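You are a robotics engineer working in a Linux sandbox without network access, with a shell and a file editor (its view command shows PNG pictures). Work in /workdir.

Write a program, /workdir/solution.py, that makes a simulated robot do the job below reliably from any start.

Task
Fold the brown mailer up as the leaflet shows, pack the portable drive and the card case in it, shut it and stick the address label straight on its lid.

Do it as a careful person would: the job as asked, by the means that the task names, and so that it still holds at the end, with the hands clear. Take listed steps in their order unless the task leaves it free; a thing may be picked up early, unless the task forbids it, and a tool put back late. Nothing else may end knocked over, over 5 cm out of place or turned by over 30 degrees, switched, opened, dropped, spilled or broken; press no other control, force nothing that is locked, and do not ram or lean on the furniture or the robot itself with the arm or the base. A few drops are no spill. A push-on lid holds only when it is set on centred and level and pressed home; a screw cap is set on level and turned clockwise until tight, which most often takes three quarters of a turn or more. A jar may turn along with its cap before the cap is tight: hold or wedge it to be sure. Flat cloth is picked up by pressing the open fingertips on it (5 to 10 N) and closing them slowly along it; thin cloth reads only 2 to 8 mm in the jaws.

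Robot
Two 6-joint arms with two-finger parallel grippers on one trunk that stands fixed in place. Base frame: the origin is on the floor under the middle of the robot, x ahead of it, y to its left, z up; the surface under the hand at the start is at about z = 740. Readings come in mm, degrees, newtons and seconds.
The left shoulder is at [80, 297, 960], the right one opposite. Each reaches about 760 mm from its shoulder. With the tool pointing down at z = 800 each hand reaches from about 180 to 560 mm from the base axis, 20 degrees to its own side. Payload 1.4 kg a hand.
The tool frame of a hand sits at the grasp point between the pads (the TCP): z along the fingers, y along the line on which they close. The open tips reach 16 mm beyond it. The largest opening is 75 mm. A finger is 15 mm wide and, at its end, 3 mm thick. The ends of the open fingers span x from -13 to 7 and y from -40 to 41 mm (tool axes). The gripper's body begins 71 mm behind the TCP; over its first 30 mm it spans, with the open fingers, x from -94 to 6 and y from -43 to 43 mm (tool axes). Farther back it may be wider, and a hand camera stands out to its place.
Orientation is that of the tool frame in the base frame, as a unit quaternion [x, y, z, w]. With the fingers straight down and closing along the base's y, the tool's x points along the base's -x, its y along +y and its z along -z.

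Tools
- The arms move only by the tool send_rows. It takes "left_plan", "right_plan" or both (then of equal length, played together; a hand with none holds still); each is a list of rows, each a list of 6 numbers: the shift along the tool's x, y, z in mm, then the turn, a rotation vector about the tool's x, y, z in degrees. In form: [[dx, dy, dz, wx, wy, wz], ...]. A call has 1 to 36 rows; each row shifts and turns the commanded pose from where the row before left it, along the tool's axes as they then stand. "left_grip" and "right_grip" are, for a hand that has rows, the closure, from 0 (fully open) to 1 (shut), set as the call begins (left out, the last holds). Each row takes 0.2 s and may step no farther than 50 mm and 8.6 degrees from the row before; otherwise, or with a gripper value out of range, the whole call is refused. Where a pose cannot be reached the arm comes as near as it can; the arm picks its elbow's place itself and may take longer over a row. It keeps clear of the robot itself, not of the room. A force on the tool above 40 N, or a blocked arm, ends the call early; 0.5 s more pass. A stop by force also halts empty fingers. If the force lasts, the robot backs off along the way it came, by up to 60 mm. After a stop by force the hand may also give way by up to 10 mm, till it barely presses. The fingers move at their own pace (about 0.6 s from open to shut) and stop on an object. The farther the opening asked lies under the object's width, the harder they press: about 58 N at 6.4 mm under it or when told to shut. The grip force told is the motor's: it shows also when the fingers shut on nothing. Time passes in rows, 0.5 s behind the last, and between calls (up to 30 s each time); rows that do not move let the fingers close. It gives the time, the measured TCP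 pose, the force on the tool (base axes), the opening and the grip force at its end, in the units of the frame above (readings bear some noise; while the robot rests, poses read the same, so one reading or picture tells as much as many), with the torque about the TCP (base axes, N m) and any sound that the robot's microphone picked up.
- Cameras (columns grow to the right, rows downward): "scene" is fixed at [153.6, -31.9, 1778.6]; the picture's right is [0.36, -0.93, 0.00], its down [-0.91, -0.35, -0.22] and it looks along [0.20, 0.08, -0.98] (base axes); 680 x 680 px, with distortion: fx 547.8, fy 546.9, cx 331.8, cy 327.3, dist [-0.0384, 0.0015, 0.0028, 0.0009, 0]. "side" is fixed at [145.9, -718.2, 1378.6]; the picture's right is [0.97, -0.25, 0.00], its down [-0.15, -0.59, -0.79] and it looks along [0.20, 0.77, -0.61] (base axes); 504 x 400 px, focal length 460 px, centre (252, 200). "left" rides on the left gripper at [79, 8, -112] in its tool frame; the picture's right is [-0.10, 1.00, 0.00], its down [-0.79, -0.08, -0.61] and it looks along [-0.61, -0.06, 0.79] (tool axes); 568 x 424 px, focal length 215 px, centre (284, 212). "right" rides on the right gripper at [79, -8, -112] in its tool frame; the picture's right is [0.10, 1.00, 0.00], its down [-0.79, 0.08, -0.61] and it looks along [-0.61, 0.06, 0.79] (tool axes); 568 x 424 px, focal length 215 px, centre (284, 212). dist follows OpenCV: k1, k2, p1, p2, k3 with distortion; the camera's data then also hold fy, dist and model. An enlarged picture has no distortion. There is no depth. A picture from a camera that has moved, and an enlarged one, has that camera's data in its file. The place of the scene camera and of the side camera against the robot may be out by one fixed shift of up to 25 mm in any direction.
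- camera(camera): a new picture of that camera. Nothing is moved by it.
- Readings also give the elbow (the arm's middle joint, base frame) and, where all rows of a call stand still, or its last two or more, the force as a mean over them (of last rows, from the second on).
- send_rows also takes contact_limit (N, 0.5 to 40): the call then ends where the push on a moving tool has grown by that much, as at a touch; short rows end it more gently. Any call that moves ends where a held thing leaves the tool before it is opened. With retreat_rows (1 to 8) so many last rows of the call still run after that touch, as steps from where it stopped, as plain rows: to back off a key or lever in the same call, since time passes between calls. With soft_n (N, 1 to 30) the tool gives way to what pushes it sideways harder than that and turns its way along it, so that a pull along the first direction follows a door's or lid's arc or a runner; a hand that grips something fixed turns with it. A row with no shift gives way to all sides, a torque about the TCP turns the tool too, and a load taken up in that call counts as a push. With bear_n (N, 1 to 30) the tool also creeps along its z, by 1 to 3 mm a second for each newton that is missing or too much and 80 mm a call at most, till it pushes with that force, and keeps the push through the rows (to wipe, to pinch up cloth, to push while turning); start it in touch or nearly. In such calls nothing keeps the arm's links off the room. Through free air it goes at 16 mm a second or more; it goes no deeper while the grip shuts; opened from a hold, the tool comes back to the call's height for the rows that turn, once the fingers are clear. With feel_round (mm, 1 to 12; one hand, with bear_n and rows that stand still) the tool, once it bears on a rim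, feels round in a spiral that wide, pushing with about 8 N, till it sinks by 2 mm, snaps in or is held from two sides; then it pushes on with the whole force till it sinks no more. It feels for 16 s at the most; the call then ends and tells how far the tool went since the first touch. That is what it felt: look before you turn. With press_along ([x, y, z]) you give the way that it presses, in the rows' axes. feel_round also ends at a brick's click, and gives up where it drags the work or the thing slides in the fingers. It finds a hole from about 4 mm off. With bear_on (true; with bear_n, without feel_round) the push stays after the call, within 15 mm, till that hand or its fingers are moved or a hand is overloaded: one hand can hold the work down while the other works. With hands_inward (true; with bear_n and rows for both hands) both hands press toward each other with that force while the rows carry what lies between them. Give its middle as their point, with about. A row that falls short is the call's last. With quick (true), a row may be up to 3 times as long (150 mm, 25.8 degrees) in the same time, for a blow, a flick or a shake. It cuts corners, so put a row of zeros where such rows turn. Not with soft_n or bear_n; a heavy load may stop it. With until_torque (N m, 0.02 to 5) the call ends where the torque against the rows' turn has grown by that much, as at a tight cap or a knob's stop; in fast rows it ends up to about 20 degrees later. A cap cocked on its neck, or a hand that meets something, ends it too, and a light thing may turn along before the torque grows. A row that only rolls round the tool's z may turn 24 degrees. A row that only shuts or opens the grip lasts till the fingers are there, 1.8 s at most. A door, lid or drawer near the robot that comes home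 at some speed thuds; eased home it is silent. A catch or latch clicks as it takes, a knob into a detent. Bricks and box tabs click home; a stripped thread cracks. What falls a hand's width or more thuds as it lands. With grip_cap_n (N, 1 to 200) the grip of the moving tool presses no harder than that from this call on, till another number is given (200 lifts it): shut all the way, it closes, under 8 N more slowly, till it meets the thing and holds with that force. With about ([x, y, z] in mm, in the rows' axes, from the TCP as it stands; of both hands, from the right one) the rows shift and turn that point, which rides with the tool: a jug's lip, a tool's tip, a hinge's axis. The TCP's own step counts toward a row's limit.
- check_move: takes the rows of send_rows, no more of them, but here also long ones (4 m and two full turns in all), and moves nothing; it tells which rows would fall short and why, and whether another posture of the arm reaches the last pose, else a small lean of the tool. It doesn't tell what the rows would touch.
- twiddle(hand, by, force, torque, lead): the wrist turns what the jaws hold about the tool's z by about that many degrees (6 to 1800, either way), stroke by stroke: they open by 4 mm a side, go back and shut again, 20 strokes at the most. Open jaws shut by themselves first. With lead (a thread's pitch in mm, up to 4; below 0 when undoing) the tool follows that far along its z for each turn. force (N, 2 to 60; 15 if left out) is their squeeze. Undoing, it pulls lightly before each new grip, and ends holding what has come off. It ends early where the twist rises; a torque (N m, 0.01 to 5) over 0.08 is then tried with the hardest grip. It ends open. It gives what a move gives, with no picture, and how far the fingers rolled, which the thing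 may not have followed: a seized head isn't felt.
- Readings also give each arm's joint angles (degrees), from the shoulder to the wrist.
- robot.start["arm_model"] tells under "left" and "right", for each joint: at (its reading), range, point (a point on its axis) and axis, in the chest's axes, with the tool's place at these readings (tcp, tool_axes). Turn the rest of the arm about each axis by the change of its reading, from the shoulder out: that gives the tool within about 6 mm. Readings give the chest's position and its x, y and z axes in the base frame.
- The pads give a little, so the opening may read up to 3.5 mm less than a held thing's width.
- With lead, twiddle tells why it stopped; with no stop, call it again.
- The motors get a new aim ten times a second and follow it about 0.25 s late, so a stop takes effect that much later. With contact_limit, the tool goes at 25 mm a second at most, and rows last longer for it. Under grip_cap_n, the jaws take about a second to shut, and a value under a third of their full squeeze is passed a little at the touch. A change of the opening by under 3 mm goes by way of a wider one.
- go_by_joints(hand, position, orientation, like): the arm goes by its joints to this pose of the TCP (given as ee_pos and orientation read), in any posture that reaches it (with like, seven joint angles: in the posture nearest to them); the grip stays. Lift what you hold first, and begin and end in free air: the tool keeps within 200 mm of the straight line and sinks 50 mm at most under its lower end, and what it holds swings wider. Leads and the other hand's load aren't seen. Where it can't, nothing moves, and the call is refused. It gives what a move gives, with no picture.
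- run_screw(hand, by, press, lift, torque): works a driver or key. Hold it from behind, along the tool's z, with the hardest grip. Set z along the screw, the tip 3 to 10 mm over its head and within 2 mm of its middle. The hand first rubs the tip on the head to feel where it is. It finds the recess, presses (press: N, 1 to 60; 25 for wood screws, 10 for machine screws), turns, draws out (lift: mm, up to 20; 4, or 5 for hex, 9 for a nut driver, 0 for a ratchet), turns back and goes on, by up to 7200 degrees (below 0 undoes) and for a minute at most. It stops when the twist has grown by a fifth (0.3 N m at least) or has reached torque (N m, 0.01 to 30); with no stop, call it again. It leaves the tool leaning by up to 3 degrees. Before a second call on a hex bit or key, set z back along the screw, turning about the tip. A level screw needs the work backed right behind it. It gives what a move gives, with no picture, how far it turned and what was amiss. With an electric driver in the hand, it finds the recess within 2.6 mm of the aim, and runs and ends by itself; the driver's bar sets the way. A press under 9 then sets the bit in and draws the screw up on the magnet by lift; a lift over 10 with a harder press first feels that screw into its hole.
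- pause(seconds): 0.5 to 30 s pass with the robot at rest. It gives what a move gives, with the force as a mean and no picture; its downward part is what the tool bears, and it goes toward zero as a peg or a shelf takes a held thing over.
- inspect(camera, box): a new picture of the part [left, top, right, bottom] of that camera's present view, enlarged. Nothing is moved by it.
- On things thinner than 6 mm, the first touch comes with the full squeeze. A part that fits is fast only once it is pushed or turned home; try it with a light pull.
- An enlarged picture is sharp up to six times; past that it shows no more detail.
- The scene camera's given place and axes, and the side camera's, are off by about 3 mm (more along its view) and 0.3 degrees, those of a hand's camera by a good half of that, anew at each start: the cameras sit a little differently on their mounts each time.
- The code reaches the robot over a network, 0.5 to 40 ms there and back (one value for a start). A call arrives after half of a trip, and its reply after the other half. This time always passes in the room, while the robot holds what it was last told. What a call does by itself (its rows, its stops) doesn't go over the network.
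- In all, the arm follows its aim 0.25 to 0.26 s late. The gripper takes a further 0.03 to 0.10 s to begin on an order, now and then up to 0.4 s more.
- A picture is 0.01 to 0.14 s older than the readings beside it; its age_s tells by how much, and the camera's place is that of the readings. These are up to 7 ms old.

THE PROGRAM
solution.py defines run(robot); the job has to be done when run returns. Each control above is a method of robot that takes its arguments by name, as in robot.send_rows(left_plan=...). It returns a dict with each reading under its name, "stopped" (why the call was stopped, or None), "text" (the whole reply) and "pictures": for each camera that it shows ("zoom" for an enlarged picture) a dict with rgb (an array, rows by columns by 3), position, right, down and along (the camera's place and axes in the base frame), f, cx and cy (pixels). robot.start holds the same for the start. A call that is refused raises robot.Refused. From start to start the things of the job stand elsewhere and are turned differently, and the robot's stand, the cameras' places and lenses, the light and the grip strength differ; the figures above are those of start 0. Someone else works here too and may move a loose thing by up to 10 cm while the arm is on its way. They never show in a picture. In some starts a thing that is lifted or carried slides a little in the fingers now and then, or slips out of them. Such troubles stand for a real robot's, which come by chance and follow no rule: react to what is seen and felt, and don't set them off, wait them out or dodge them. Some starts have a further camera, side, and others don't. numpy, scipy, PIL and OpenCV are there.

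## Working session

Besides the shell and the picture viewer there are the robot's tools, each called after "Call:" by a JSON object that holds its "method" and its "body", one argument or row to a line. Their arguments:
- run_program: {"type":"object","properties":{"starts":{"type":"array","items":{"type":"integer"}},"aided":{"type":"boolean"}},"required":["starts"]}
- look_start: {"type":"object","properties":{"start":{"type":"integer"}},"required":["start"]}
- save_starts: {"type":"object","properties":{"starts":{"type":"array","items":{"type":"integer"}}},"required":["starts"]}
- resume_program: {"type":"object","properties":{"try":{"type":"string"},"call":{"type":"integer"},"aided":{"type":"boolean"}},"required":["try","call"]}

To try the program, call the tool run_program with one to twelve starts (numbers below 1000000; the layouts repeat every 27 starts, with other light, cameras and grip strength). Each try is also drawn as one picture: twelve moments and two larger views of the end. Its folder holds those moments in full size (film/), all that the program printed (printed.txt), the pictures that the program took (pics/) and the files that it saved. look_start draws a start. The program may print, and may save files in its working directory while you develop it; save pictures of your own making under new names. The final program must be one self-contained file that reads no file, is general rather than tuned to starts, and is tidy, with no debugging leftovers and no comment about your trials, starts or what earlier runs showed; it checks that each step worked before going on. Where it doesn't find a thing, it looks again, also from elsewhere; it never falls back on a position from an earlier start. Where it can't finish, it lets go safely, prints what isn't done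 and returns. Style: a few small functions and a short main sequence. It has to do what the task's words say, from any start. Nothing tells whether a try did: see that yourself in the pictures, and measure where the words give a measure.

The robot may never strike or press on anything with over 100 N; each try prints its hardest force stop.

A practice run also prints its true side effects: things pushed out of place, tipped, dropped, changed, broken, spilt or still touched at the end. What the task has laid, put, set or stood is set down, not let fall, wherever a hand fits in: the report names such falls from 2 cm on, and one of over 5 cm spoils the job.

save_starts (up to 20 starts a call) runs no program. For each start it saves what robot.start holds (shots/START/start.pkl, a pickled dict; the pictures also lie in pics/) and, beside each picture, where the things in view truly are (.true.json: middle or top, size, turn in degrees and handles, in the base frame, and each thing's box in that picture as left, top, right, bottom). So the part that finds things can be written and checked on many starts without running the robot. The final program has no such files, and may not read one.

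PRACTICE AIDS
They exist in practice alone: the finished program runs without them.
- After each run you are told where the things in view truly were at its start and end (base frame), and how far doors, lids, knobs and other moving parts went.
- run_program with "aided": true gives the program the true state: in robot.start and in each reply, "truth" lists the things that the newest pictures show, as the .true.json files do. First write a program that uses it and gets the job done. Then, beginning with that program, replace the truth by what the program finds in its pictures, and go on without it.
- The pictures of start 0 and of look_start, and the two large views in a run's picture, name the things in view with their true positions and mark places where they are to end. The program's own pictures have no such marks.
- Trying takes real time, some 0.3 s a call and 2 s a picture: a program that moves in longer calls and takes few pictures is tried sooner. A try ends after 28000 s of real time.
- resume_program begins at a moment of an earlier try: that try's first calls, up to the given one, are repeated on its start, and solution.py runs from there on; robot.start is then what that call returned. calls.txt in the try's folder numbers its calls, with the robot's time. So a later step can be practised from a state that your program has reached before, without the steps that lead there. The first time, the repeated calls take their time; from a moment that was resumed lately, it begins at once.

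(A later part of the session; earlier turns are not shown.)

Call:
{"method": "run_program", "body": {
  "starts": [10,0,7,12,9,14],
  "aided": true
}}

```text
start 10: the program ran to its end; ended at 1565 s after 1081 calls; force stops 0; side effects: none; picture: runs/079_start10/film.png
truly, at the start (base frame, mm): brown mailer middle [397.0, -44.0, 741.0], turned -90.0 degrees; portable drive middle [362.0, 283.0, 749.0], turned -15.0 degrees; brown mailer inside top [401.0, -44.0, 743.0], turned -90.0 degrees; card case middle [584.0, 210.0, 748.0], turned 147.0 degrees; address label middle [527.0, -394.0, 815.0], turned -88.0 degrees; brown mailer right front ear middle [304.0, -166.0, 741.0], turned to -0.0 degrees (shut 90.0, open 0.0); brown mailer front wall middle [304.0, -44.0, 741.0], turned to 0.0 degrees (shut 90.0, open 0.0); brown mailer right outer wall middle [396.0, -174.0, 741.0], turned to 0.0 degrees (shut 90.0, open 0.0); brown mailer right wall top middle [396.0, -209.0, 741.0], turned to 0.0 degrees (shut 90.0, open 0.0); brown mailer right inner wall middle [395.0, -243.0, 741.0], turned to 0.0 degrees (shut 90.0, open 0.0); brown mailer right back ear middle [488.0, -167.0, 741.0], turned to 0.0 degrees (shut 90.0, open 0.0); brown mailer back wall middle [490.0, -45.0, 741.0], turned to -0.0 degrees (shut 90.0, open 0.0); brown mailer left front ear middle [306.0, 79.0, 741.0], turned to -0.0 degrees (shut 90.0, open 0.0); brown mailer left outer wall middle [397.0, 86.0, 741.0], turned to 0.0 degrees (shut 90.0, open 0.0); brown mailer left wall top middle [397.0, 121.0, 741.0], turned to 0.0 degrees (shut 90.0, open 0.0); brown mailer right lid wing middle [581.0, -156.0, 741.0], turned to 0.0 degrees (shut 90.0, open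 0.0)
truly, at the end (base frame, mm): brown mailer middle [499.0, -23.0, 741.0], turned -79.0 degrees; portable drive middle [514.0, -49.0, 752.0], turned 11.0 degrees; brown mailer inside top [502.0, -22.0, 743.0], turned -79.0 degrees; card case middle [499.0, 9.0, 751.0], turned -169.0 degrees; address label middle [505.0, -43.0, 804.0], turned -80.0 degrees; brown mailer left wall top middle [480.0, 70.0, 805.0], turned to 83.7 degrees (shut 90.0, open 0.0); brown mailer right wall top middle [517.0, -117.0, 805.0], turned to 78.0 degrees (shut 90.0, open 0.0); brown mailer right front ear middle [481.0, -124.0, 774.0], turned to 89.5 degrees (shut 90.0, open 0.0); brown mailer left outer wall middle [479.0, 73.0, 773.0], turned to 89.6 degrees (shut 90.0, open 0.0); brown mailer right outer wall middle [518.0, -120.0, 773.0], turned to 89.7 degrees (shut 90.0, open 0.0); brown mailer left back ear middle [513.0, 77.0, 771.0], turned to 89.6 degrees (shut 90.0, open 0.0); brown mailer left inner wall middle [481.0, 66.0, 774.0], turned to 95.6 degrees (shut 90.0, open 0.0); brown mailer right inner wall middle [516.0, -113.0, 775.0], turned to 101.2 degrees (shut 90.0, open 0.0); brown mailer left lid wing middle [483.0, 58.0, 779.0], turned to 99.2 degrees (shut 90.0, open 0.0); brown mailer right lid wing middle [515.0, -104.0, 779.0], turned to 102.2 degrees (shut 90.0, open 0.0); brown mailer left front ear middle [443.0, 63.0, 774.0], turned to 89.5 degrees (shut 90.0, open 0.0)
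truly, parts that move: brown mailer right front ear turns from 90 (shut) to 0 (open) degrees: -0 at the start, -22.9 to 133.6 on the way, 89.5 at the end; brown mailer front wall turns from 90 (shut) to 0 (open) degrees: 0 at the start, 0 to 144.6 on the way, 84.1 at the end; brown mailer right outer wall turns from 90 (shut) to 0 (open) degrees: 0 at the start, -4.8 to 90.5 on the way, 89.7 at the end; brown mailer right wall top turns from 90 (shut) to 0 (open) degrees: 0 at the start, -3 to 80.6 on the way, 78 at the end; brown mailer right inner wall turns from 90 (shut) to 0 (open) degrees: 0 at the start, 0 to 127.4 on the way, 101.2 at the end; brown mailer right back ear turns from 90 (shut) to 0 (open) degrees: 0 at the start, -16.7 to 136.6 on the way, 89.6 at the end; brown mailer back wall turns from 90 (shut) to 0 (open) degrees: -0 at the start, -0.1 to 98.5 on the way, 91.1 at the end; brown mailer left front ear turns from 90 (shut) to 0 (open) degrees: -0 at the start, -22.9 to 137.5 on the way, 89.5 at the end
set_aside: stopped in row 15 (left hand): the held thing left the tool; the commanded pose is now the measured one
done: calls 1081 t=1564 real 2263 cpu 82

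start 0: the program ran to its end; ended at 1032 s after 615 calls; force stops 0; side effects: none; picture: runs/079_start0/film.png
truly, at the start (base frame, mm): brown mailer middle [272.0, 53.0, 741.0], turned -111.0 degrees; portable drive middle [406.0, 312.0, 749.0], turned -96.0 degrees; brown mailer inside top [276.0, 51.0, 743.0], turned -111.0 degrees; card case middle [206.0, 290.0, 748.0], turned -143.0 degrees; address label middle [452.0, -295.0, 815.0], turned -113.0 degrees; brown mailer right back ear middle [314.0, -94.0, 741.0], turned to 0.0 degrees (shut 90.0, open 0.0); brown mailer left inner wall middle [343.0, 239.0, 741.0], turned to 0.0 degrees (shut 90.0, open 0.0); brown mailer left wall top middle [331.0, 207.0, 741.0], turned to 0.0 degrees (shut 90.0, open 0.0); brown mailer left outer wall middle [319.0, 174.0, 741.0], turned to 0.0 degrees (shut 90.0, open 0.0); brown mailer right lid wing middle [406.0, -117.0, 741.0], turned to 0.0 degrees (shut 90.0, open 0.0); brown mailer left front ear middle [230.0, 200.0, 741.0], turned to -0.0 degrees (shut 90.0, open 0.0); brown mailer right outer wall middle [226.0, -69.0, 741.0], turned to 0.0 degrees (shut 90.0, open 0.0); brown mailer back wall middle [359.0, 19.0, 741.0], turned to -0.0 degrees (shut 90.0, open 0.0); brown mailer right wall top middle [213.0, -101.0, 741.0], turned to 0.0 degrees (shut 90.0, open 0.0); brown mailer lid middle [445.0, -13.0, 741.0], turned to -0.0 degrees (shut 90.0, open 0.0); brown mailer right inner wall middle [201.0, -133.0, 741.0], turned to 0.0 degrees (shut 90.0, open 0.0)
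truly, at the end (base frame, mm): brown mailer middle [414.0, 39.0, 741.0], turned -90.0 degrees; portable drive middle [579.0, 280.0, 749.0], turned 180.0 degrees; brown mailer inside top [418.0, 39.0, 743.0], turned -90.0 degrees; card case middle [574.0, 362.0, 748.0], turned 179.0 degrees; address label middle [452.0, -295.0, 815.0], turned -113.0 degrees; brown mailer right inner wall middle [413.0, -160.0, 742.0], turned to 0.2 degrees (shut 90.0, open 0.0); brown mailer left inner wall middle [414.0, 239.0, 742.0], turned to -0.1 degrees (shut 90.0, open 0.0); brown mailer right wall top middle [413.0, -125.0, 742.0], turned to 0.1 degrees (shut 90.0, open 0.0); brown mailer right lid wing middle [496.0, -71.0, 864.0], turned to 0.1 degrees (shut 90.0, open 0.0); brown mailer left lid wing middle [496.0, 150.0, 864.0], turned to 2.1 degrees (shut 90.0, open 0.0); brown mailer left wall top middle [414.0, 204.0, 742.0], turned to 0.2 degrees (shut 90.0, open 0.0); brown mailer right front ear middle [338.0, -82.0, 769.0], turned to -13.1 degrees (shut 90.0, open 0.0); brown mailer left front ear middle [338.0, 161.0, 769.0], turned to -13.1 degrees (shut 90.0, open 0.0); brown mailer right outer wall middle [413.0, -91.0, 742.0], turned to 0.1 degrees (shut 90.0, open 0.0); brown mailer right back ear middle [481.0, -83.0, 771.0], turned to -1.0 degrees (shut 90.0, open 0.0); label feeder middle [487.0, -310.0, 777.0], turned -113.0 degrees
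truly, parts that move: brown mailer right back ear turns from 90 (shut) to 0 (open) degrees: 0 at the start, -10.4 to 0.1 on the way, -1 at the end; brown mailer left inner wall turns from 90 (shut) to 0 (open) degrees: 0 at the start, -0.1 to 0 on the way, -0.1 at the end; brown mailer left wall top turns from 90 (shut) to 0 (open) degrees: 0 at the start, 0 to 0.5 on the way, 0.2 at the end; brown mailer left outer wall turns from 90 (shut) to 0 (open) degrees: 0 at the start, -0.1 to 0.9 on the way, 0.1 at the end; brown mailer right lid wing turns from 90 (shut) to 0 (open) degrees: 0 at the start, -0.1 to 0.2 on the way, 0.1 at the end; brown mailer left front ear turns from 90 (shut) to 0 (open) degrees: -0 at the start, -27.9 to -0 on the way, -13.1 at the end; brown mailer right outer wall turns from 90 (shut) to 0 (open) degrees: 0 at the start, -2.1 to 1.8 on the way, 0.1 at the end; brown mailer back wall turns from 90 (shut) to 0 (open) degrees: -0 at the start, -0.3 to 97.5 on the way, 79.6 at the end
set_aside: the jaws missed the drive
set_aside: stopped in row 10 (left hand): the held thing left the tool; the commanded pose is now the measured one
Not done: raising the front and back walls a crease of the mailer, front, springs back call 615 real 1343

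start 7: the program ran to its end; ended at 438 s after 380 calls; force stops 4, the hardest at 41 N; side effects: rp box is still touched; picture: runs/079_start7/film.png
truly, at the start (base frame, mm): brown mailer middle [273.0, -30.0, 741.0], turned -56.0 degrees; portable drive middle [301.0, 253.0, 749.0], turned -35.0 degrees; brown mailer inside top [277.0, -28.0, 743.0], turned -56.0 degrees; card case middle [461.0, 330.0, 748.0], turned -52.0 degrees; address label middle [419.0, -412.0, 815.0], turned -104.0 degrees; brown mailer left lid wing middle [367.0, 165.0, 741.0], turned to 0.0 degrees (shut 90.0, open 0.0); brown mailer right outer wall middle [345.0, -138.0, 741.0], turned to 0.0 degrees (shut 90.0, open 0.0); brown mailer right wall top middle [364.0, -167.0, 741.0], turned to 0.0 degrees (shut 90.0, open 0.0); brown mailer left back ear middle [282.0, 123.0, 741.0], turned to 0.0 degrees (shut 90.0, open 0.0); brown mailer right back ear middle [417.0, -81.0, 741.0], turned to 0.0 degrees (shut 90.0, open 0.0); brown mailer right front ear middle [265.0, -183.0, 741.0], turned to -0.0 degrees (shut 90.0, open 0.0); brown mailer back wall middle [351.0, 22.0, 741.0], turned to -0.0 degrees (shut 90.0, open 0.0); brown mailer right inner wall middle [383.0, -196.0, 741.0], turned to 0.0 degrees (shut 90.0, open 0.0); brown mailer front wall middle [196.0, -81.0, 741.0], turned to 0.0 degrees (shut 90.0, open 0.0); brown mailer lid middle [427.0, 72.0, 741.0], turned to -0.0 degrees (shut 90.0, open 0.0); brown mailer tuck flap middle [500.0, 121.0, 741.0], turned to -0.0 degrees (shut 90.0, open 0.0)
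truly, at the end (base frame, mm): brown mailer middle [260.0, -23.0, 741.0], turned -78.0 degrees; portable drive middle [568.0, 329.0, 749.0], turned -1.0 degrees; brown mailer inside top [264.0, -23.0, 743.0], turned -78.0 degrees; card case middle [602.0, 235.0, 748.0], turned 0.0 degrees; address label middle [419.0, -412.0, 815.0], turned -104.0 degrees; brown mailer left lid wing middle [420.0, 120.0, 752.0], turned to 25.2 degrees (shut 90.0, open 0.0); brown mailer right outer wall middle [286.0, -151.0, 742.0], turned to 0.0 degrees (shut 90.0, open 0.0); brown mailer front wall middle [172.0, -42.0, 755.0], turned to 25.2 degrees (shut 90.0, open 0.0); brown mailer right front ear middle [198.0, -161.0, 754.0], turned to 0.1 degrees (shut 90.0, open 0.0); brown mailer left back ear middle [325.0, 115.0, 742.0], turned to 0.0 degrees (shut 90.0, open 0.0); brown mailer right wall top middle [293.0, -185.0, 742.0], turned to 0.0 degrees (shut 90.0, open 0.0); brown mailer lid middle [441.0, 14.0, 742.0], turned to 0.0 degrees (shut 90.0, open 0.0); brown mailer back wall middle [351.0, -4.0, 741.0], turned to -0.0 degrees (shut 90.0, open 0.0); brown mailer right back ear middle [375.0, -125.0, 742.0], turned to 0.5 degrees (shut 90.0, open 0.0); brown mailer tuck flap middle [527.0, 32.0, 742.0], turned to 0.1 degrees (shut 90.0, open 0.0); brown mailer right inner wall middle [300.0, -218.0, 742.0], turned to -0.0 degrees (shut 90.0, open 0.0)
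truly, parts that move: brown mailer left lid wing turns from 90 (shut) to 0 (open) degrees: 0 at the start, 0 to 54.7 on the way, 25.2 at the end; brown mailer right outer wall turns from 90 (shut) to 0 (open) degrees: 0 at the start, 0 to 2.3 on the way, 0 at the end; brown mailer right wall top turns from 90 (shut) to 0 (open) degrees: 0 at the start, 0 to 0 on the way, 0 at the end; brown mailer left back ear turns from 90 (shut) to 0 (open) degrees: 0 at the start, -0.4 to 0.1 on the way, 0 at the end; brown mailer right back ear turns from 90 (shut) to 0 (open) degrees: 0 at the start, -0.4 to 0.5 on the way, 0.5 at the end; brown mailer right front ear turns from 90 (shut) to 0 (open) degrees: -0 at the start, -0 to 0.1 on the way, 0.1 at the end; brown mailer back wall turns from 90 (shut) to 0 (open) degrees: -0 at the start, -0.4 to 5.3 on the way, -0 at the end; brown mailer right inner wall turns from 90 (shut) to 0 (open) degrees: 0 at the start, 0 to 0 on the way, -0 at the end
set_aside: the jaws missed the card case
drag: stopped in row 1 (left hand): the force on the tool passed its limit at 41 N (the readings are from after the stop); the commanded pose is now the measured one
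tip_front: stopped in row 5 (left hand): the force on the tool passed its limit at 40 N (the readings are from after the stop); the commanded pose is now the measured one
lift_back: stopped in row 6 (left hand): the force on the tool passed its limit at 40 N (the readings are from after the stop); the commanded pose is now the measured one
Not done: raising the front and back walls dev: too many failures call 380 real 533

start 12: the program ran to its end; ended at 1712 s after 1149 calls; force stops 0; side effects: none; picture: runs/079_start12/film.png
truly, at the start (base frame, mm): brown mailer middle [381.0, -165.0, 741.0], turned -65.0 degrees; portable drive middle [399.0, 198.0, 749.0], turned -52.0 degrees; brown mailer inside top [384.0, -163.0, 743.0], turned -65.0 degrees; card case middle [540.0, 107.0, 748.0], turned -118.0 degrees; address label middle [569.0, -391.0, 815.0], turned -92.0 degrees; brown mailer front wall middle [297.0, -204.0, 741.0], turned to 0.0 degrees (shut 90.0, open 0.0); brown mailer right front ear middle [350.0, -315.0, 741.0], turned to -0.0 degrees (shut 90.0, open 0.0); brown mailer right outer wall middle [436.0, -282.0, 741.0], turned to 0.0 degrees (shut 90.0, open 0.0); brown mailer left inner wall middle [296.0, 15.0, 741.0], turned to 0.0 degrees (shut 90.0, open 0.0); brown mailer left front ear middle [246.0, -93.0, 741.0], turned to -0.0 degrees (shut 90.0, open 0.0); brown mailer left wall top middle [311.0, -16.0, 741.0], turned to 0.0 degrees (shut 90.0, open 0.0); brown mailer right wall top middle [451.0, -314.0, 741.0], turned to 0.0 degrees (shut 90.0, open 0.0); brown mailer back wall middle [465.0, -125.0, 741.0], turned to -0.0 degrees (shut 90.0, open 0.0); brown mailer left outer wall middle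 [325.0, -47.0, 741.0], turned to 0.0 degrees (shut 90.0, open 0.0); brown mailer right back ear middle [516.0, -237.0, 741.0], turned to 0.0 degrees (shut 90.0, open 0.0); brown mailer right inner wall middle [465.0, -345.0, 741.0], turned to 0.0 degrees (shut 90.0, open 0.0)
truly, at the end (base frame, mm): brown mailer middle [412.0, -30.0, 741.0], turned -85.0 degrees; portable drive middle [577.0, 221.0, 749.0], turned 0.0 degrees; brown mailer inside top [416.0, -30.0, 743.0], turned -85.0 degrees; card case middle [555.0, 296.0, 748.0], turned 180.0 degrees; address label middle [569.0, -391.0, 815.0], turned -92.0 degrees; brown mailer left lid wing middle [460.0, 85.0, 865.0], turned to 1.2 degrees (shut 90.0, open 0.0); brown mailer lid middle [470.0, -25.0, 864.0], turned to -0.1 degrees (shut 90.0, open 0.0); brown mailer left back ear middle [437.0, 72.0, 771.0], turned to 80.1 degrees (shut 90.0, open 0.0); brown mailer tuck flap middle [469.0, -25.0, 952.0], turned to 0.0 degrees (shut 90.0, open 0.0); brown mailer back wall middle [472.0, -25.0, 773.0], turned to 91.2 degrees (shut 90.0, open 0.0); brown mailer left front ear middle [337.0, 86.0, 772.0], turned to 0.6 degrees (shut 90.0, open 0.0); brown mailer left outer wall middle [400.0, 99.0, 742.0], turned to 0.0 degrees (shut 90.0, open 0.0); brown mailer right lid wing middle [480.0, -135.0, 865.0], turned to 0.1 degrees (shut 90.0, open 0.0); brown mailer left wall top middle [397.0, 134.0, 742.0], turned to 0.1 degrees (shut 90.0, open 0.0); brown mailer right wall top middle [420.0, -125.0, 805.0], turned to 79.2 degrees (shut 90.0, open 0.0); brown mailer left inner wall middle [395.0, 166.0, 752.0], turned to 20.2 degrees (shut 90.0, open 0.0)
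truly, parts that move: brown mailer front wall turns from 90 (shut) to 0 (open) degrees: 0 at the start, 0 to 142 on the way, 83.7 at the end; brown mailer right front ear turns from 90 (shut) to 0 (open) degrees: -0 at the start, -14.9 to 139.4 on the way, 89.5 at the end; brown mailer right outer wall turns from 90 (shut) to 0 (open) degrees: 0 at the start, -1.1 to 91 on the way, 89.6 at the end; brown mailer left inner wall turns from 90 (shut) to 0 (open) degrees: 0 at the start, -0.1 to 44.5 on the way, 20.2 at the end; brown mailer left front ear turns from 90 (shut) to 0 (open) degrees: -0 at the start, -14.9 to 8.6 on the way, 0.6 at the end; brown mailer left wall top turns from 90 (shut) to 0 (open) degrees: 0 at the start, -2.6 to 13.7 on the way, 0.1 at the end; brown mailer right wall top turns from 90 (shut) to 0 (open) degrees: 0 at the start, -2.6 to 82 on the way, 79.2 at the end; brown mailer back wall turns from 90 (shut) to 0 (open) degrees: -0 at the start, -0.1 to 100.3 on the way, 91.2 at the end
set_aside: the card case is not where it was seen
<lambda>: an inner wall's tabs do not click home
<lambda>: an inner wall's tabs do not click home
<lambda>: an inner wall's tabs do not click home
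Not done: closing the side walls dev: too many failures call 1149 real 2316

start 9: the program ran to its end; ended at 1434 s after 1050 calls; force stops 4, the hardest at 48 N; side effects: rp box is still touched; picture: runs/079_start9/film.png
truly, at the start (base frame, mm): brown mailer middle [392.0, 158.0, 741.0], turned -116.0 degrees; portable drive middle [354.0, 428.0, 749.0], turned -162.0 degrees; brown mailer inside top [396.0, 157.0, 743.0], turned -116.0 degrees; card case middle [674.0, 297.0, 748.0], turned -25.0 degrees; address label middle [420.0, -326.0, 815.0], turned -66.0 degrees; brown mailer right inner wall middle [306.0, -21.0, 741.0], turned to 0.0 degrees (shut 90.0, open 0.0); brown mailer right wall top middle [321.0, 10.0, 741.0], turned to 0.0 degrees (shut 90.0, open 0.0); brown mailer front wall middle [309.0, 199.0, 741.0], turned to 0.0 degrees (shut 90.0, open 0.0); brown mailer left front ear middle [363.0, 308.0, 741.0], turned to -0.0 degrees (shut 90.0, open 0.0); brown mailer right outer wall middle [336.0, 41.0, 741.0], turned to 0.0 degrees (shut 90.0, open 0.0); brown mailer right front ear middle [257.0, 88.0, 741.0], turned to -0.0 degrees (shut 90.0, open 0.0); brown mailer left outer wall middle [449.0, 275.0, 741.0], turned to 0.0 degrees (shut 90.0, open 0.0); brown mailer right back ear middle [422.0, 8.0, 741.0], turned to 0.0 degrees (shut 90.0, open 0.0); brown mailer left wall top middle [464.0, 307.0, 741.0], turned to 0.0 degrees (shut 90.0, open 0.0); brown mailer left inner wall middle [479.0, 338.0, 741.0], turned to 0.0 degrees (shut 90.0, open 0.0); brown mailer back wall middle [476.0, 118.0, 741.0], turned to -0.0 degrees (shut 90.0, open 0.0)
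truly, at the end (base frame, mm): brown mailer middle [411.0, 164.0, 741.0], turned -87.0 degrees; portable drive middle [579.0, 407.0, 749.0], turned -180.0 degrees; brown mailer inside top [415.0, 165.0, 743.0], turned -87.0 degrees; card case middle [674.0, 297.0, 748.0], turned -25.0 degrees; address label middle [420.0, -326.0, 815.0], turned -66.0 degrees; brown mailer right inner wall middle [422.0, -33.0, 750.0], turned to 16.5 degrees (shut 90.0, open 0.0); brown mailer front wall middle [344.0, 161.0, 772.0], turned to 79.1 degrees (shut 90.0, open 0.0); brown mailer left front ear middle [342.0, 283.0, 772.0], turned to 10.9 degrees (shut 90.0, open 0.0); brown mailer left outer wall middle [403.0, 294.0, 741.0], turned to 0.0 degrees (shut 90.0, open 0.0); brown mailer left back ear middle [449.0, 268.0, 778.0], turned to 77.3 degrees (shut 90.0, open 0.0); brown mailer right wall top middle [421.0, 0.0, 742.0], turned to -0.3 degrees (shut 90.0, open 0.0); brown mailer back wall middle [481.0, 169.0, 772.0], turned to 73.1 degrees (shut 90.0, open 0.0); brown mailer left wall top middle [401.0, 329.0, 742.0], turned to 0.8 degrees (shut 90.0, open 0.0); brown mailer right outer wall middle [418.0, 35.0, 742.0], turned to 0.1 degrees (shut 90.0, open 0.0); brown mailer left inner wall middle [399.0, 363.0, 742.0], turned to -0.1 degrees (shut 90.0, open 0.0); brown mailer right front ear middle [357.0, 40.0, 772.0], turned to 14.0 degrees (shut 90.0, open 0.0)
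truly, parts that move: brown mailer right inner wall turns from 90 (shut) to 0 (open) degrees: 0 at the start, 0 to 41.7 on the way, 16.5 at the end; brown mailer right wall top turns from 90 (shut) to 0 (open) degrees: 0 at the start, -0.3 to 14.1 on the way, -0.3 at the end; brown mailer front wall turns from 90 (shut) to 0 (open) degrees: 0 at the start, 0 to 146.4 on the way, 79.1 at the end; brown mailer left front ear turns from 90 (shut) to 0 (open) degrees: -0 at the start, -27.9 to 11.6 on the way, 10.9 at the end; brown mailer right outer wall turns from 90 (shut) to 0 (open) degrees: 0 at the start, -0.7 to 2.7 on the way, 0.1 at the end; brown mailer right front ear turns from 90 (shut) to 0 (open) degrees: -0 at the start, -27.9 to 30.1 on the way, 14 at the end; brown mailer left outer wall turns from 90 (shut) to 0 (open) degrees: 0 at the start, -0.1 to 1 on the way, 0 at the end; brown mailer right back ear turns from 90 (shut) to 0 (open) degrees: 0 at the start, -12.7 to 135.5 on the way, 80 at the end
<lambda>: stopped in row 4 (left hand): the force on the tool passed its limit at 43 N (the readings are from after the stop); the commanded pose is now the measured one
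<lambda>: stopped in row 4 (left hand): the force on the tool passed its limit at 48 N (the readings are from after the stop); the commanded pose is now the measured one
<lambda>: stopped in row 4 (left hand): the force on the tool passed its limit at 40 N (the readings are from after the stop); the commanded pose is now the measured one
<lambda>: stopped in row 7 (left hand): the force on the tool passed its limit at 41 N (the readings are from after the stop); the commanded pose is now the measured one
Not done: closing the side walls dev: too many failures call 1050 real 1882

start 14: the program ran to its end; ended at 1662 s after 1078 calls; force stops 2, the hardest at 40 N; side effects: none; picture: runs/079_start14/film.png
truly, at the start (base frame, mm): brown mailer middle [462.0, -17.0, 741.0], turned -87.0 degrees; portable drive middle [465.0, 260.0, 749.0], turned 18.0 degrees; brown mailer inside top [466.0, -17.0, 743.0], turned -87.0 degrees; card case middle [666.0, 205.0, 748.0], turned -58.0 degrees; address label middle [607.0, -422.0, 815.0], turned -118.0 degrees; brown mailer right front ear middle [377.0, -144.0, 741.0], turned to -0.0 degrees (shut 90.0, open 0.0); brown mailer left front ear middle [364.0, 100.0, 741.0], turned to -0.0 degrees (shut 90.0, open 0.0); brown mailer left inner wall middle [451.0, 182.0, 741.0], turned to 0.0 degrees (shut 90.0, open 0.0); brown mailer left wall top middle [453.0, 148.0, 741.0], turned to 0.0 degrees (shut 90.0, open 0.0); brown mailer right outer wall middle [469.0, -147.0, 741.0], turned to 0.0 degrees (shut 90.0, open 0.0); brown mailer right wall top middle [471.0, -182.0, 741.0], turned to 0.0 degrees (shut 90.0, open 0.0); brown mailer left outer wall middle [455.0, 113.0, 741.0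], turned to 0.0 degrees (shut 90.0, open 0.0); brown mailer right inner wall middle [473.0, -216.0, 741.0], turned to 0.0 degrees (shut 90.0, open 0.0); brown mailer front wall middle [369.0, -22.0, 741.0], turned to 0.0 degrees (shut 90.0, open 0.0); brown mailer left back ear middle [547.0, 110.0, 741.0], turned to 0.0 degrees (shut 90.0, open 0.0); brown mailer right back ear middle [560.0, -134.0, 741.0], turned to 0.0 degrees (shut 90.0, open 0.0)
truly, at the end (base frame, mm): brown mailer middle [405.0, -13.0, 741.0], turned -91.0 degrees; portable drive middle [579.0, 276.0, 749.0], turned -1.0 degrees; brown mailer inside top [409.0, -13.0, 743.0], turned -91.0 degrees; card case middle [666.0, 205.0, 748.0], turned -58.0 degrees; address label middle [607.0, -422.0, 815.0], turned -118.0 degrees; brown mailer left lid wing middle [467.0, 96.0, 865.0], turned to -2.0 degrees (shut 90.0, open 0.0); brown mailer left back ear middle [440.0, 83.0, 771.0], turned to 86.8 degrees (shut 90.0, open 0.0); brown mailer lid middle [464.0, -14.0, 864.0], turned to 0.2 degrees (shut 90.0, open 0.0); brown mailer left front ear middle [356.0, 107.0, 773.0], turned to 29.5 degrees (shut 90.0, open 0.0); brown mailer tuck flap middle [462.0, -14.0, 952.0], turned to 0.0 degrees (shut 90.0, open 0.0); brown mailer left outer wall middle [407.0, 117.0, 742.0], turned to 0.4 degrees (shut 90.0, open 0.0); brown mailer back wall middle [466.0, -14.0, 773.0], turned to 91.1 degrees (shut 90.0, open 0.0); brown mailer left wall top middle [408.0, 152.0, 742.0], turned to 1.8 degrees (shut 90.0, open 0.0); brown mailer front wall middle [340.0, -12.0, 773.0], turned to 83.6 degrees (shut 90.0, open 0.0); brown mailer left inner wall middle [409.0, 184.0, 754.0], turned to 19.8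 degrees (shut 90.0, open 0.0); brown mailer right lid wing middle [461.0, -125.0, 865.0], turned to 0.1 degrees (shut 90.0, open 0.0)
truly, parts that move: brown mailer right front ear turns from 90 (shut) to 0 (open) degrees: -0 at the start, -27.4 to 133.6 on the way, 89.9 at the end; brown mailer left front ear turns from 90 (shut) to 0 (open) degrees: -0 at the start, -27.4 to 66.3 on the way, 29.5 at the end; brown mailer left inner wall turns from 90 (shut) to 0 (open) degrees: 0 at the start, -0.1 to 47.4 on the way, 19.8 at the end; brown mailer left wall top turns from 90 (shut) to 0 (open) degrees: 0 at the start, -2.4 to 16.4 on the way, 1.8 at the end; brown mailer right outer wall turns from 90 (shut) to 0 (open) degrees: 0 at the start, -0.9 to 91.9 on the way, 89.7 at the end; brown mailer right wall top turns from 90 (shut) to 0 (open) degrees: 0 at the start, -0.3 to 80.6 on the way, 77.9 at the end; brown mailer left outer wall turns from 90 (shut) to 0 (open) degrees: 0 at the start, -0.3 to 6.4 on the way, 0.4 at the end; brown mailer right inner wall turns from 90 (shut) to 0 (open) degrees: 0 at the start, 0 to 121.6 on the way, 101 at the end
<lambda>: an inner wall's tabs do not click home
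<lambda>: an inner wall's tabs do not click home
<lambda>: stopped in row 5 (right hand): the force on the tool passed its limit at 40 N (the readings are from after the stop); the commanded pose is now the measured one
<lambda>: an inner wall's tabs do not click home
Not done: closing the side walls dev: too many failures call 1078 real 2382
```

```bash
cd /workdir; ls; wc -l dev/*.py; ls runs | tail -20; df -h . | tail -1
```

```text
build.py
cal.pkl
dev
dev_ctx8
ed.py
geo.py
leaf.pkl
m.png
m2.png
mk.sh
mont.py
p.sh
pics
rect.py
runs
shots
show.py
solution.py
start0
t.py
t2.py
t3.py
tab.py
v.py
   175 dev/a_geom.py
   202 dev/b_see.py
   167 dev/c_arm.py
   212 dev/d_rig.py
    93 dev/design.py
    35 dev/dry.py
    11 dev/e1.py
    22 dev/e2.py
    34 dev/e3.py
    15 dev/e3b.py
    23 dev/e4.py
    21 dev/e5.py
    23 dev/e6.py
   313 dev/e_bench.py
   292 dev/f_fold.py
   250 dev/g_lid.py
    18 dev/h_main.py
    20 dev/l1.py
    18 dev/l2.py
    23 dev/l3.py
    11 dev/lab.py
    70 dev/lib0.py
    82 dev/mock.py
     8 dev/reach.py
    20 dev/refit.py
    21 dev/stages.py
    34 dev/util.py
    21 dev/x1.py
    23 dev/x2.py
    23 dev/x3.py
    15 dev/x4.py
    35 dev/x5.py
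    52 dev/x6.py
    34 dev/x7.py
    16 dev/x8.py
     8 dev/x9.py
    14 dev/y1.py
    26 dev/y2.py
    22 dev/y3.py
    19 dev/y4.py
    18 dev/y5.py
    17 dev/y6.py
    27 dev/z1.py
    17 dev/z2.py
   102 dev/z_dev.py
  2702 total
072_start10
073_start10
074_start10
075_start10
076_start10
077_start0
077_start10
077_start7
078_start0
078_start10
078_start12
078_start14
078_start7
078_start9
079_start0
079_start10
079_start12
079_start14
079_start7
079_start9
/dev/vda        252G  3.9G   78G   5% /
```

```bash
cd /workdir; cat dev/a_geom.py dev/b_see.py
```

```text
"""Folds a roll-end mailer, packs it, shuts it and labels it. Units: mm, degrees, newtons."""
import re
from itertools import accumulate, product

import cv2
import numpy as np
from scipy.linalg import block_diag
from scipy.spatial.transform import Rotation

# ---------------------------------------------------------------- frames

X, Y, Z = np.eye(3)
TABLE = 740.0
SIDE = {"left": 1, "right": -1}
HAND = {1: "left", -1: "right"}
DOWN = np.diag([-1.0, 1.0, -1.0])


def vec(*values):
    return np.array(values, float)


def unit(v):
    return v / np.maximum(np.linalg.norm(v, axis=-1, keepdims=True), 1e-9)


def sind(a):
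    return np.sin(np.radians(a))


def cosd(a):
    return np.cos(np.radians(a))


def wrap(a, period=360.0):
    return (a + period / 2) % period - period / 2


def turn(vector):
    """Rotation matrix of a rotation vector."""
    return cv2.Rodrigues(np.radians(np.asarray(vector, float)))[0]


def turn_of(R):
    return np.degrees(Rotation.from_matrix(R[:3, :3]).as_rotvec())


def pose(p=(0, 0, 0), R=np.eye(3)):
    T = np.eye(4)
    T[:3, :3], T[:3, 3] = R, p
    return T


def inv(T):
    return pose(-T[:3, :3].T @ T[:3, 3], T[:3, :3].T)


def apply(T, points):
    return np.asarray(points, float) @ T[:3, :3].T + T[:3, 3]


def about(point, vector):
    R = turn(vector)
    return pose(point - R @ point, R)


def on_table(x, y, heading):
    return pose((x, y, TABLE), turn(Z * heading))


def heading_of(T):
    return np.degrees(np.arctan2(T[1, 0], T[0, 0]))


# ---------------------------------------------------------------- the mailer's pattern
# Mailer frame: origin under the middle of the floor, x toward the lid, y to the left, z up.

HALF = 1.25
DEPTH, WIDTH, HEIGHT = 61.5, 98.3, 63.0
EAR, WING, LID = 95.0, 87.2, 120.0


def mirrored(half):
    return half + [(x, -y) for x, y in half[::-1]]


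def pattern():
    """Each panel's parent, a point on its crease, the crease's axis and its outline when flat."""
    panels = {
        "floor": (None, (0, 0), X, mirrored([(-DEPTH, WIDTH), (DEPTH, WIDTH)])),
        "front": ("floor", (-DEPTH, 0), Y,
                  mirrored([(-113, 0.1), (-116, 7.5), (-123.7, 10.5), (-123.7, EAR), (-DEPTH, EAR)])),
        "back": ("floor", (DEPTH, 0), -Y, mirrored([(DEPTH, EAR), (124.6, EAR)])),
        "lid": ("back", (124.6, 0), -Y, mirrored([(124.6, WING), (244.6, WING)])),
        "flap": ("lid", (244.6, 0), -Y,
                 mirrored([(244.6, 83), (279, 83), (287.5, 81.3), (294.6, 76.6), (299.3, 69.4), (301, 61)])),
    }
    ear = [(64.5, EAR), (64.5, 147.5), (68.3, 151.5), (106, 151.5), (119.5, 126), (121.7, EAR)]
    wing = [(127.5, WING), (128.6, 95), (133, 104.5), (140, 114), (150, 123), (162, 131.5), (178, 141.2),
            (218.6, 141.2), (238, WING)]

    def strip(*half):
        return list(half) + [(-x, y) for x, y in half[::-1]]

    sided = {
        "front ear": ("front", EAR, [(-x, y) for x, y in ear]),
        "back ear": ("back", EAR, ear),
        "wing": ("lid", WING, wing),
        "outer": ("floor", WIDTH, strip((61, WIDTH), (62.7, 104), (62.7, 161.3))),
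        "top": ("outer", 161.3, strip((58.5, 161.3), (58.3, 168))),
        "inner": ("top", 168, strip((58.3, 168), (55.3, 228.3), (44, 228.3), (42, 231.5), (22, 231.5), (20, 228.3))),
    }
    for s in (1, -1):
        for name, (parent, crease, outline) in sided.items():
            panels[name, s] = (parent if parent in panels else (parent, s), (0, s * crease), s * X,
                               [(x, s * y) for x, y in outline])
    return {name: (parent, vec(*crease, HALF), axis, np.array([(x, y, HALF) for x, y in outline]))
            for name, (parent, crease, axis, outline) in panels.items()}


PANELS = pattern()


def folded(angles):
    """Pose of each panel in the mailer frame for these crease angles."""
    poses = {None: np.eye(4)}
    for name, (parent, crease, axis, _) in PANELS.items():
        poses[name] = poses[parent] @ about(crease, axis * angles.get(name, 0.0))
    return poses


def inside(outline, points):
    a, b = outline[:, None, :2], np.roll(outline, 1, 0)[:, None, :2]
    x, y = points[:, 0], points[:, 1]
    spans = (a[..., 1] > y) != (b[..., 1] > y)
    cut = a[..., 0] + (y - a[..., 1]) * (b[..., 0] - a[..., 0]) / (b[..., 1] - a[..., 1] + 1e-12)
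    return (spans & (x < cut)).sum(0) % 2 == 1


def rim_samples(outline, spacing=5.0):
    """Points along an outline, and the outward direction at each."""
    ahead = np.roll(outline, -1, 0)
    sense = np.sign(np.cross(outline, ahead)[:, 2].sum())
    points, outward = [], []
    for a, b in zip(outline, ahead):
        n = int(np.linalg.norm(b - a) / spacing)
        points += [a + (b - a) * (i + 0.5) / n for i in range(n)]
        outward += [sense * np.cross(unit(b - a), Z)] * n
    return np.array(points), np.array(outward)


def cut_rim(name, points, outward):
    """Which points of a panel's rim lie on a cut and not on a crease."""
    joined = [panel[3] for other, panel in PANELS.items() if name == panel[0] or other == PANELS[name][0]]
    return ~np.any([inside(outline, points + outward) for outline in joined], 0)


RIMS = {name: rim_samples(panel[3]) for name, panel in PANELS.items()}
CUTS = {name: cut_rim(name, *rim) for name, rim in RIMS.items()}


def covered(poses, eye, points, before=np.inf, skip=None):
    """Which rays from the eye through the points meet a panel (with before: that far ahead of the point)."""
    hit = np.zeros(len(points), bool)
    reach = np.linalg.norm(points - eye, axis=1)
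    for name, panel in PANELS.items():
        if name != skip:
            T = inv(poses[name])
            e, p = apply(T, eye), apply(T, points)
            t = (HALF - e[2]) / (p[:, 2] - e[2] + 1e-9)
            near = (t > 0) & (((1 - t) * reach > before) | np.isinf(before))
            hit |= near & inside(panel[3], e + t[:, None] * (p - e))
    return hit


# ---------------------------------------------------------------- pictures

# A tint: the weights of the logarithms of red, green and blue, and a faint and a clear contrast in that sum.
CARD, PAPER = ((1, 0, -1), 0.1, 0.4), ((1.5, 0, -0.5), 0.0, 0.4)
THINGS = {"drive": ((92, 54, 2, 17), ((-1, 0, 1), 0.25, 0.75)),
          "card case": ((72, 46, 2, 16), ((0.5, 0.5, -1), 0.4, 0.9)),
          "label": ((90, 70, 75, 75), ((0, 0.5, 0.5), 0.3, 1.1))}
LEAFLET = 208.5
SLOTS, PACKING_LEANS = {"drive": (4, -28), "card case": (4, 35)}, (-28, -36)


class View:
    """A picture with its camera; self.T places the camera in the base frame."""

    def __init__(self, picture):
        self.rgb = picture["rgb"]
        axes = np.stack([picture["right"], picture["down"], picture["along"]], 1)
        self.T = pose(picture["position"], Rotation.from_matrix(axes).as_matrix())
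        self.f = vec(picture["f"], picture.get("fy", picture["f"]))
        self.centre = vec(picture["cx"], picture["cy"]) - 0.5
        self.dist = picture.get("dist", np.zeros(5))
        self.log = np.log(cv2.GaussianBlur(self.rgb.astype(np.float32), (0, 0), 0.7) + 6)
        self.warmth, self.light = self.log[..., 0] - self.log[..., 2], self.log[..., :2].mean(-1)
        self.clear = np.ones(self.rgb.shape[:2], np.float32)

    def pixels(self, seen):
        """Pixels of points given in the camera's own frame."""
        x, y = (seen[..., i] / np.maximum(seen[..., 2], 1.0) for i in (0, 1))
        k1, k2, p1, p2, k3 = self.dist
        r = np.minimum(x * x + y * y, 2.0)
        gain = 1 + k1 * r + k2 * r ** 2 + k3 * r ** 3
        bent = [x * gain + 2 * p1 * x * y + p2 * (r + 2 * x * x), y * gain + p1 * (r + 2 * y * y) + 2 * p2 * x * y]
        return np.stack(bent, -1) * self.f + self.centre

    def project(self, points):
        return self.pixels(apply(inv(self.T), points))

    def hide(self, parts, margin):
        """Marks the pixels that these convex parts cover as not to be trusted."""
        for part in parts:
            seen = apply(inv(self.T), part)
            if (seen[:, 2] > 20).sum() > 2:
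                hull = cv2.convexHull(np.clip(self.pixels(seen[seen[:, 2] > 20]), -5e3, 5e3).astype(np.int32))
                cv2.fillConvexPoly(self.clear, hull, 0)
                cv2.polylines(self.clear, [hull], True, 0, 2 * margin)

    def sample(self, image, pixels):
        grid = np.clip(pixels, -1e4, 1e4).astype(np.float32)
        return cv2.remap(image, grid[..., 0], grid[..., 1], cv2.INTER_LINEAR, borderValue=0)


def outline_points(poses, eye, cuts=False):
    """The points of the mailer's outline as seen from the eye: (panel, points when flat, outward directions).
    With cuts, the points of the raised cut edges that face the eye instead."""
    parts = []
    for name, (points, outward) in RIMS.items():
        T = poses[name]
        rays = unit(points - apply(inv(T), eye))
        across = np.cross(rays, np.cross(Z, outward))
        shown = np.linalg.norm(across, axis=1) > 0.5
        across = unit(across) * np.where(np.sum(across * outward, 1) < 0, -1, 1)[:, None]
        edge = points + HALF * np.sign(across[:, 2:]) * Z * (not cuts)
        if cuts:
            shown &= CUTS[name] & (np.sum(rays * outward, 1) < -0.55) & (apply(T, edge)[:, 2] > 8)
            shown &= ~covered(poses, eye, apply(T, edge), before=1, skip=name)
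        else:
            card = covered(poses, eye, apply(T, np.vstack([edge + out * across for out in (-4, 1, 4)]))).reshape(3, -1)
            shown &= card[0] & ~card[1] & ~card[2]
        if shown.any():
            parts.append((name, edge[shown], across[shown]))
    return parts


def place_parts(parts, poses, offset=0.0):
    return np.vstack([apply(poses[name], edge + offset * across) for name, edge, across in parts])


def find_edges(view, at, normal, span):
    """Along each normal: how far off the step from card to no card lies, and whether there is one."""
    steps = np.arange(-span - 2, span + 2.01, 0.5)
    line = at[:, None] + steps[:, None] * normal[:, None]
    profile = view.sample(view.warmth, line)
    drop = profile[:, :-8] - profile[:, 8:]
    drop[(drop > 1.3)] = 0
    best = np.argmax(drop * (1 - 0.3 * np.abs(steps[4:-4]) / span), 1)
    rows = np.arange(len(at))[:, None]
    window = profile[rows, best[:, None] + np.arange(9)]
    slope = np.maximum(window[:, :-1] - window[:, 1:], 0) ** 2 + 1e-12
    shift = steps[best] + 0.25 + 0.5 * (slope @ np.arange(8)) / slope.sum(1)
    visible = view.sample(view.clear, line).min(1) > 0.99
    return shift, visible & (drop[rows[:, 0], best] > 0.2), visible


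def find_cuts(view, at, normal, span):
    """Along each normal: how far off the dark line of a cut edge lies, and whether there is one."""
    steps = np.arange(-span - 3, span + 3.01, 0.5)
    line = at[:, None] + steps[:, None] * normal[:, None]
    along = normal[:, None, ::-1] * (1, -1)
    profile = np.mean([view.sample(view.light, line + side * along) for side in (-2.4, -0.8, 0.8, 2.4)], 0)
    dip = np.minimum(profile[:, :-12], profile[:, 12:]) - profile[:, 6:-6]
    best = np.argmax(dip * (1 - 0.3 * np.abs(steps[6:-6]) / span), 1)
    visible = view.sample(view.clear, line).min(1) > 0.99
    return steps[6:-6][best], visible & (dip[np.arange(len(at)), best] > 0.1), visible


def fit_outline(views, model, prior, spans, start):
    """Fits model(x) -> (the mailer's pose in each camera, its panels' poses) to the outline; x has mean 0 and this prior.

    Returns x, its covariance, and how many points of the outline were found and missed where the model has them."""
    x, firmness = np.array(start, float), np.linalg.inv(prior)
    for span in spans:
        places, poses = model(x)
        matches, in_view = [], 0
        for (i, view), finder in product(enumerate(views), (find_edges, find_cuts)):
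            parts = outline_points(poses, inv(places[i])[:3, 3], finder is find_cuts)
            if parts:
                at, beside = (view.pixels(apply(places[i], place_parts(parts, poses, out))) for out in (0, 1))
                normal = unit(beside - at)
                shift, good, visible = finder(view, at, normal, span)
                matches.append((i, parts, good, normal, np.sum(at * normal, 1) + shift))
                in_view += visible.sum()

        def misses(y):
            places, poses = model(y)
            return np.concatenate([(np.sum(views[i].pixels(apply(places[i], place_parts(parts, poses))) * normal, 1) - aim)[good]
                                   for i, parts, good, normal, aim in matches])

        miss = misses(x)
        J = np.stack([(misses(x + 0.1 * d) - miss) / 0.1 for d in np.eye(len(x))], 1)
        step = np.zeros(len(x))
        for scale in (span / 2, span / 3, span / 4, span / 4):
            weight = 0.5 / (1 + ((miss + J @ step) / scale) ** 2) ** 2
            information = J.T @ (weight[:, None] * J) + firmness
            step = -np.linalg.solve(information, J.T @ (weight * miss) + firmness @ x)
        x = x + step
    found = np.sum(np.abs(miss + J @ step) < 1.2)
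    return x, np.linalg.inv(information), found, max(in_view, 20) - found


def search(view, tint, inner, outer, centre, spans, steps):
    """Tries a shape at all places (x, y, heading) of a grid. Returns the share of its outline that shows
    its colour at the inner points and not at the outer ones, and the place where that share is greatest."""
    weights, faint, clear = tint
    image = view.log @ np.float32(weights)
    xs, ys, headings = (c + np.arange(-(span // step), span // step + 1) * step
                        for c, span, step in zip(centre, spans, steps))
    places, found = corners(xs, ys, [TABLE]), []
    for heading in headings:
        a, b = (view.project(places[:, None] + points @ turn(Z * heading).T) for points in (inner, outer))
        trust = view.sample(view.clear, a) * view.sample(view.clear, b)
        contrast = np.clip((view.sample(image, a) - view.sample(image, b) - faint) / (clear - faint), -0.3, 1.3)
        share = np.sum(trust * np.tanh(1.5 * contrast), 1) / np.maximum(trust.sum(1), 0.6 * len(inner))
        found.append((share.max(), (*places[share.argmax(), :2], heading)))
    return max(found)


def find_mailer(view, place, angles, spans):
    poses = folded(angles)
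    for margin, steps in ((11, (12, 12, 4)), (5, (4, 4, 1.5))):
        parts = outline_points(poses, apply(inv(on_table(*place)), view.T[:3, 3]))
        if not parts:
            return 0.0, place
        inner, outer = (place_parts(parts, poses, offset)[::3] for offset in (-margin, margin))
        share, place = search(view, CARD, inner, outer, place, spans, steps)
        spans = np.multiply(steps, 1.5)
    return share, vec(*place)


def find_blank(view, angles):
    return find_mailer(view, (350, 0, 0), angles, (180, 250, 48))


def block_outline(size, eye, margin):
    """Points just inside and just outside the outline of a block (length, width, bottom, top) seen from the eye."""
    inner, outer = [], []
    for axis, sign, along in product((0, 1), (1, -1), np.linspace(-0.36, 0.36, 7)):
        out, edge = np.eye(3)[axis] * sign, np.eye(3)[1 - axis] * along * size[1 - axis]
        edge = edge + out * size[axis] / 2 + Z * (size[2] if eye @ out > size[axis] / 2 else size[3])
        inner.append(edge - min(margin, 4) * out)
        outer.append(edge + margin * out)
    return np.array(inner), np.array(outer)


def find_block(view, thing, place, spans, lift=0.0):
    size, tint = THINGS[thing]
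    size = np.add(size, (0, 0, lift, lift))
    for margin, steps in ((9, (6, 6, 12)), (4, (2, 2, 3)), (2.5, (0.7, 0.7, 1))):
        eye = apply(inv(on_table(*place)), view.T[:3, 3])
        flat = size if margin < 9 else (*size[:2], np.mean(size[2:]), np.mean(size[2:]))
        blur = 2 * np.linalg.norm(eye) / view.f[0]
        share, place = search(view, tint, *block_outline(flat, eye, max(margin, blur)), place, spans, steps)
        spans = np.multiply(steps, 2)
    return share, vec(*place)


def find_leaflet(view):
    """The middle of the foot of the leaflet, which leans at the back of the bench."""
    up = vec(sind(14), 0, cosd(14))
    edge = [(y * Y, up) for y in np.linspace(-200, 200, 24)]
    edge += [(LEAFLET * s * Y + h * up, -s * Y) for s in HAND for h in np.linspace(10, 200, 12)]
    edge, inward = np.array(edge).transpose(1, 0, 2)
    return search(view, PAPER, edge + 5 * inward, edge - 5 * inward, (700, -100, 0), (170, 190, 0), (3, 3, 1))
```

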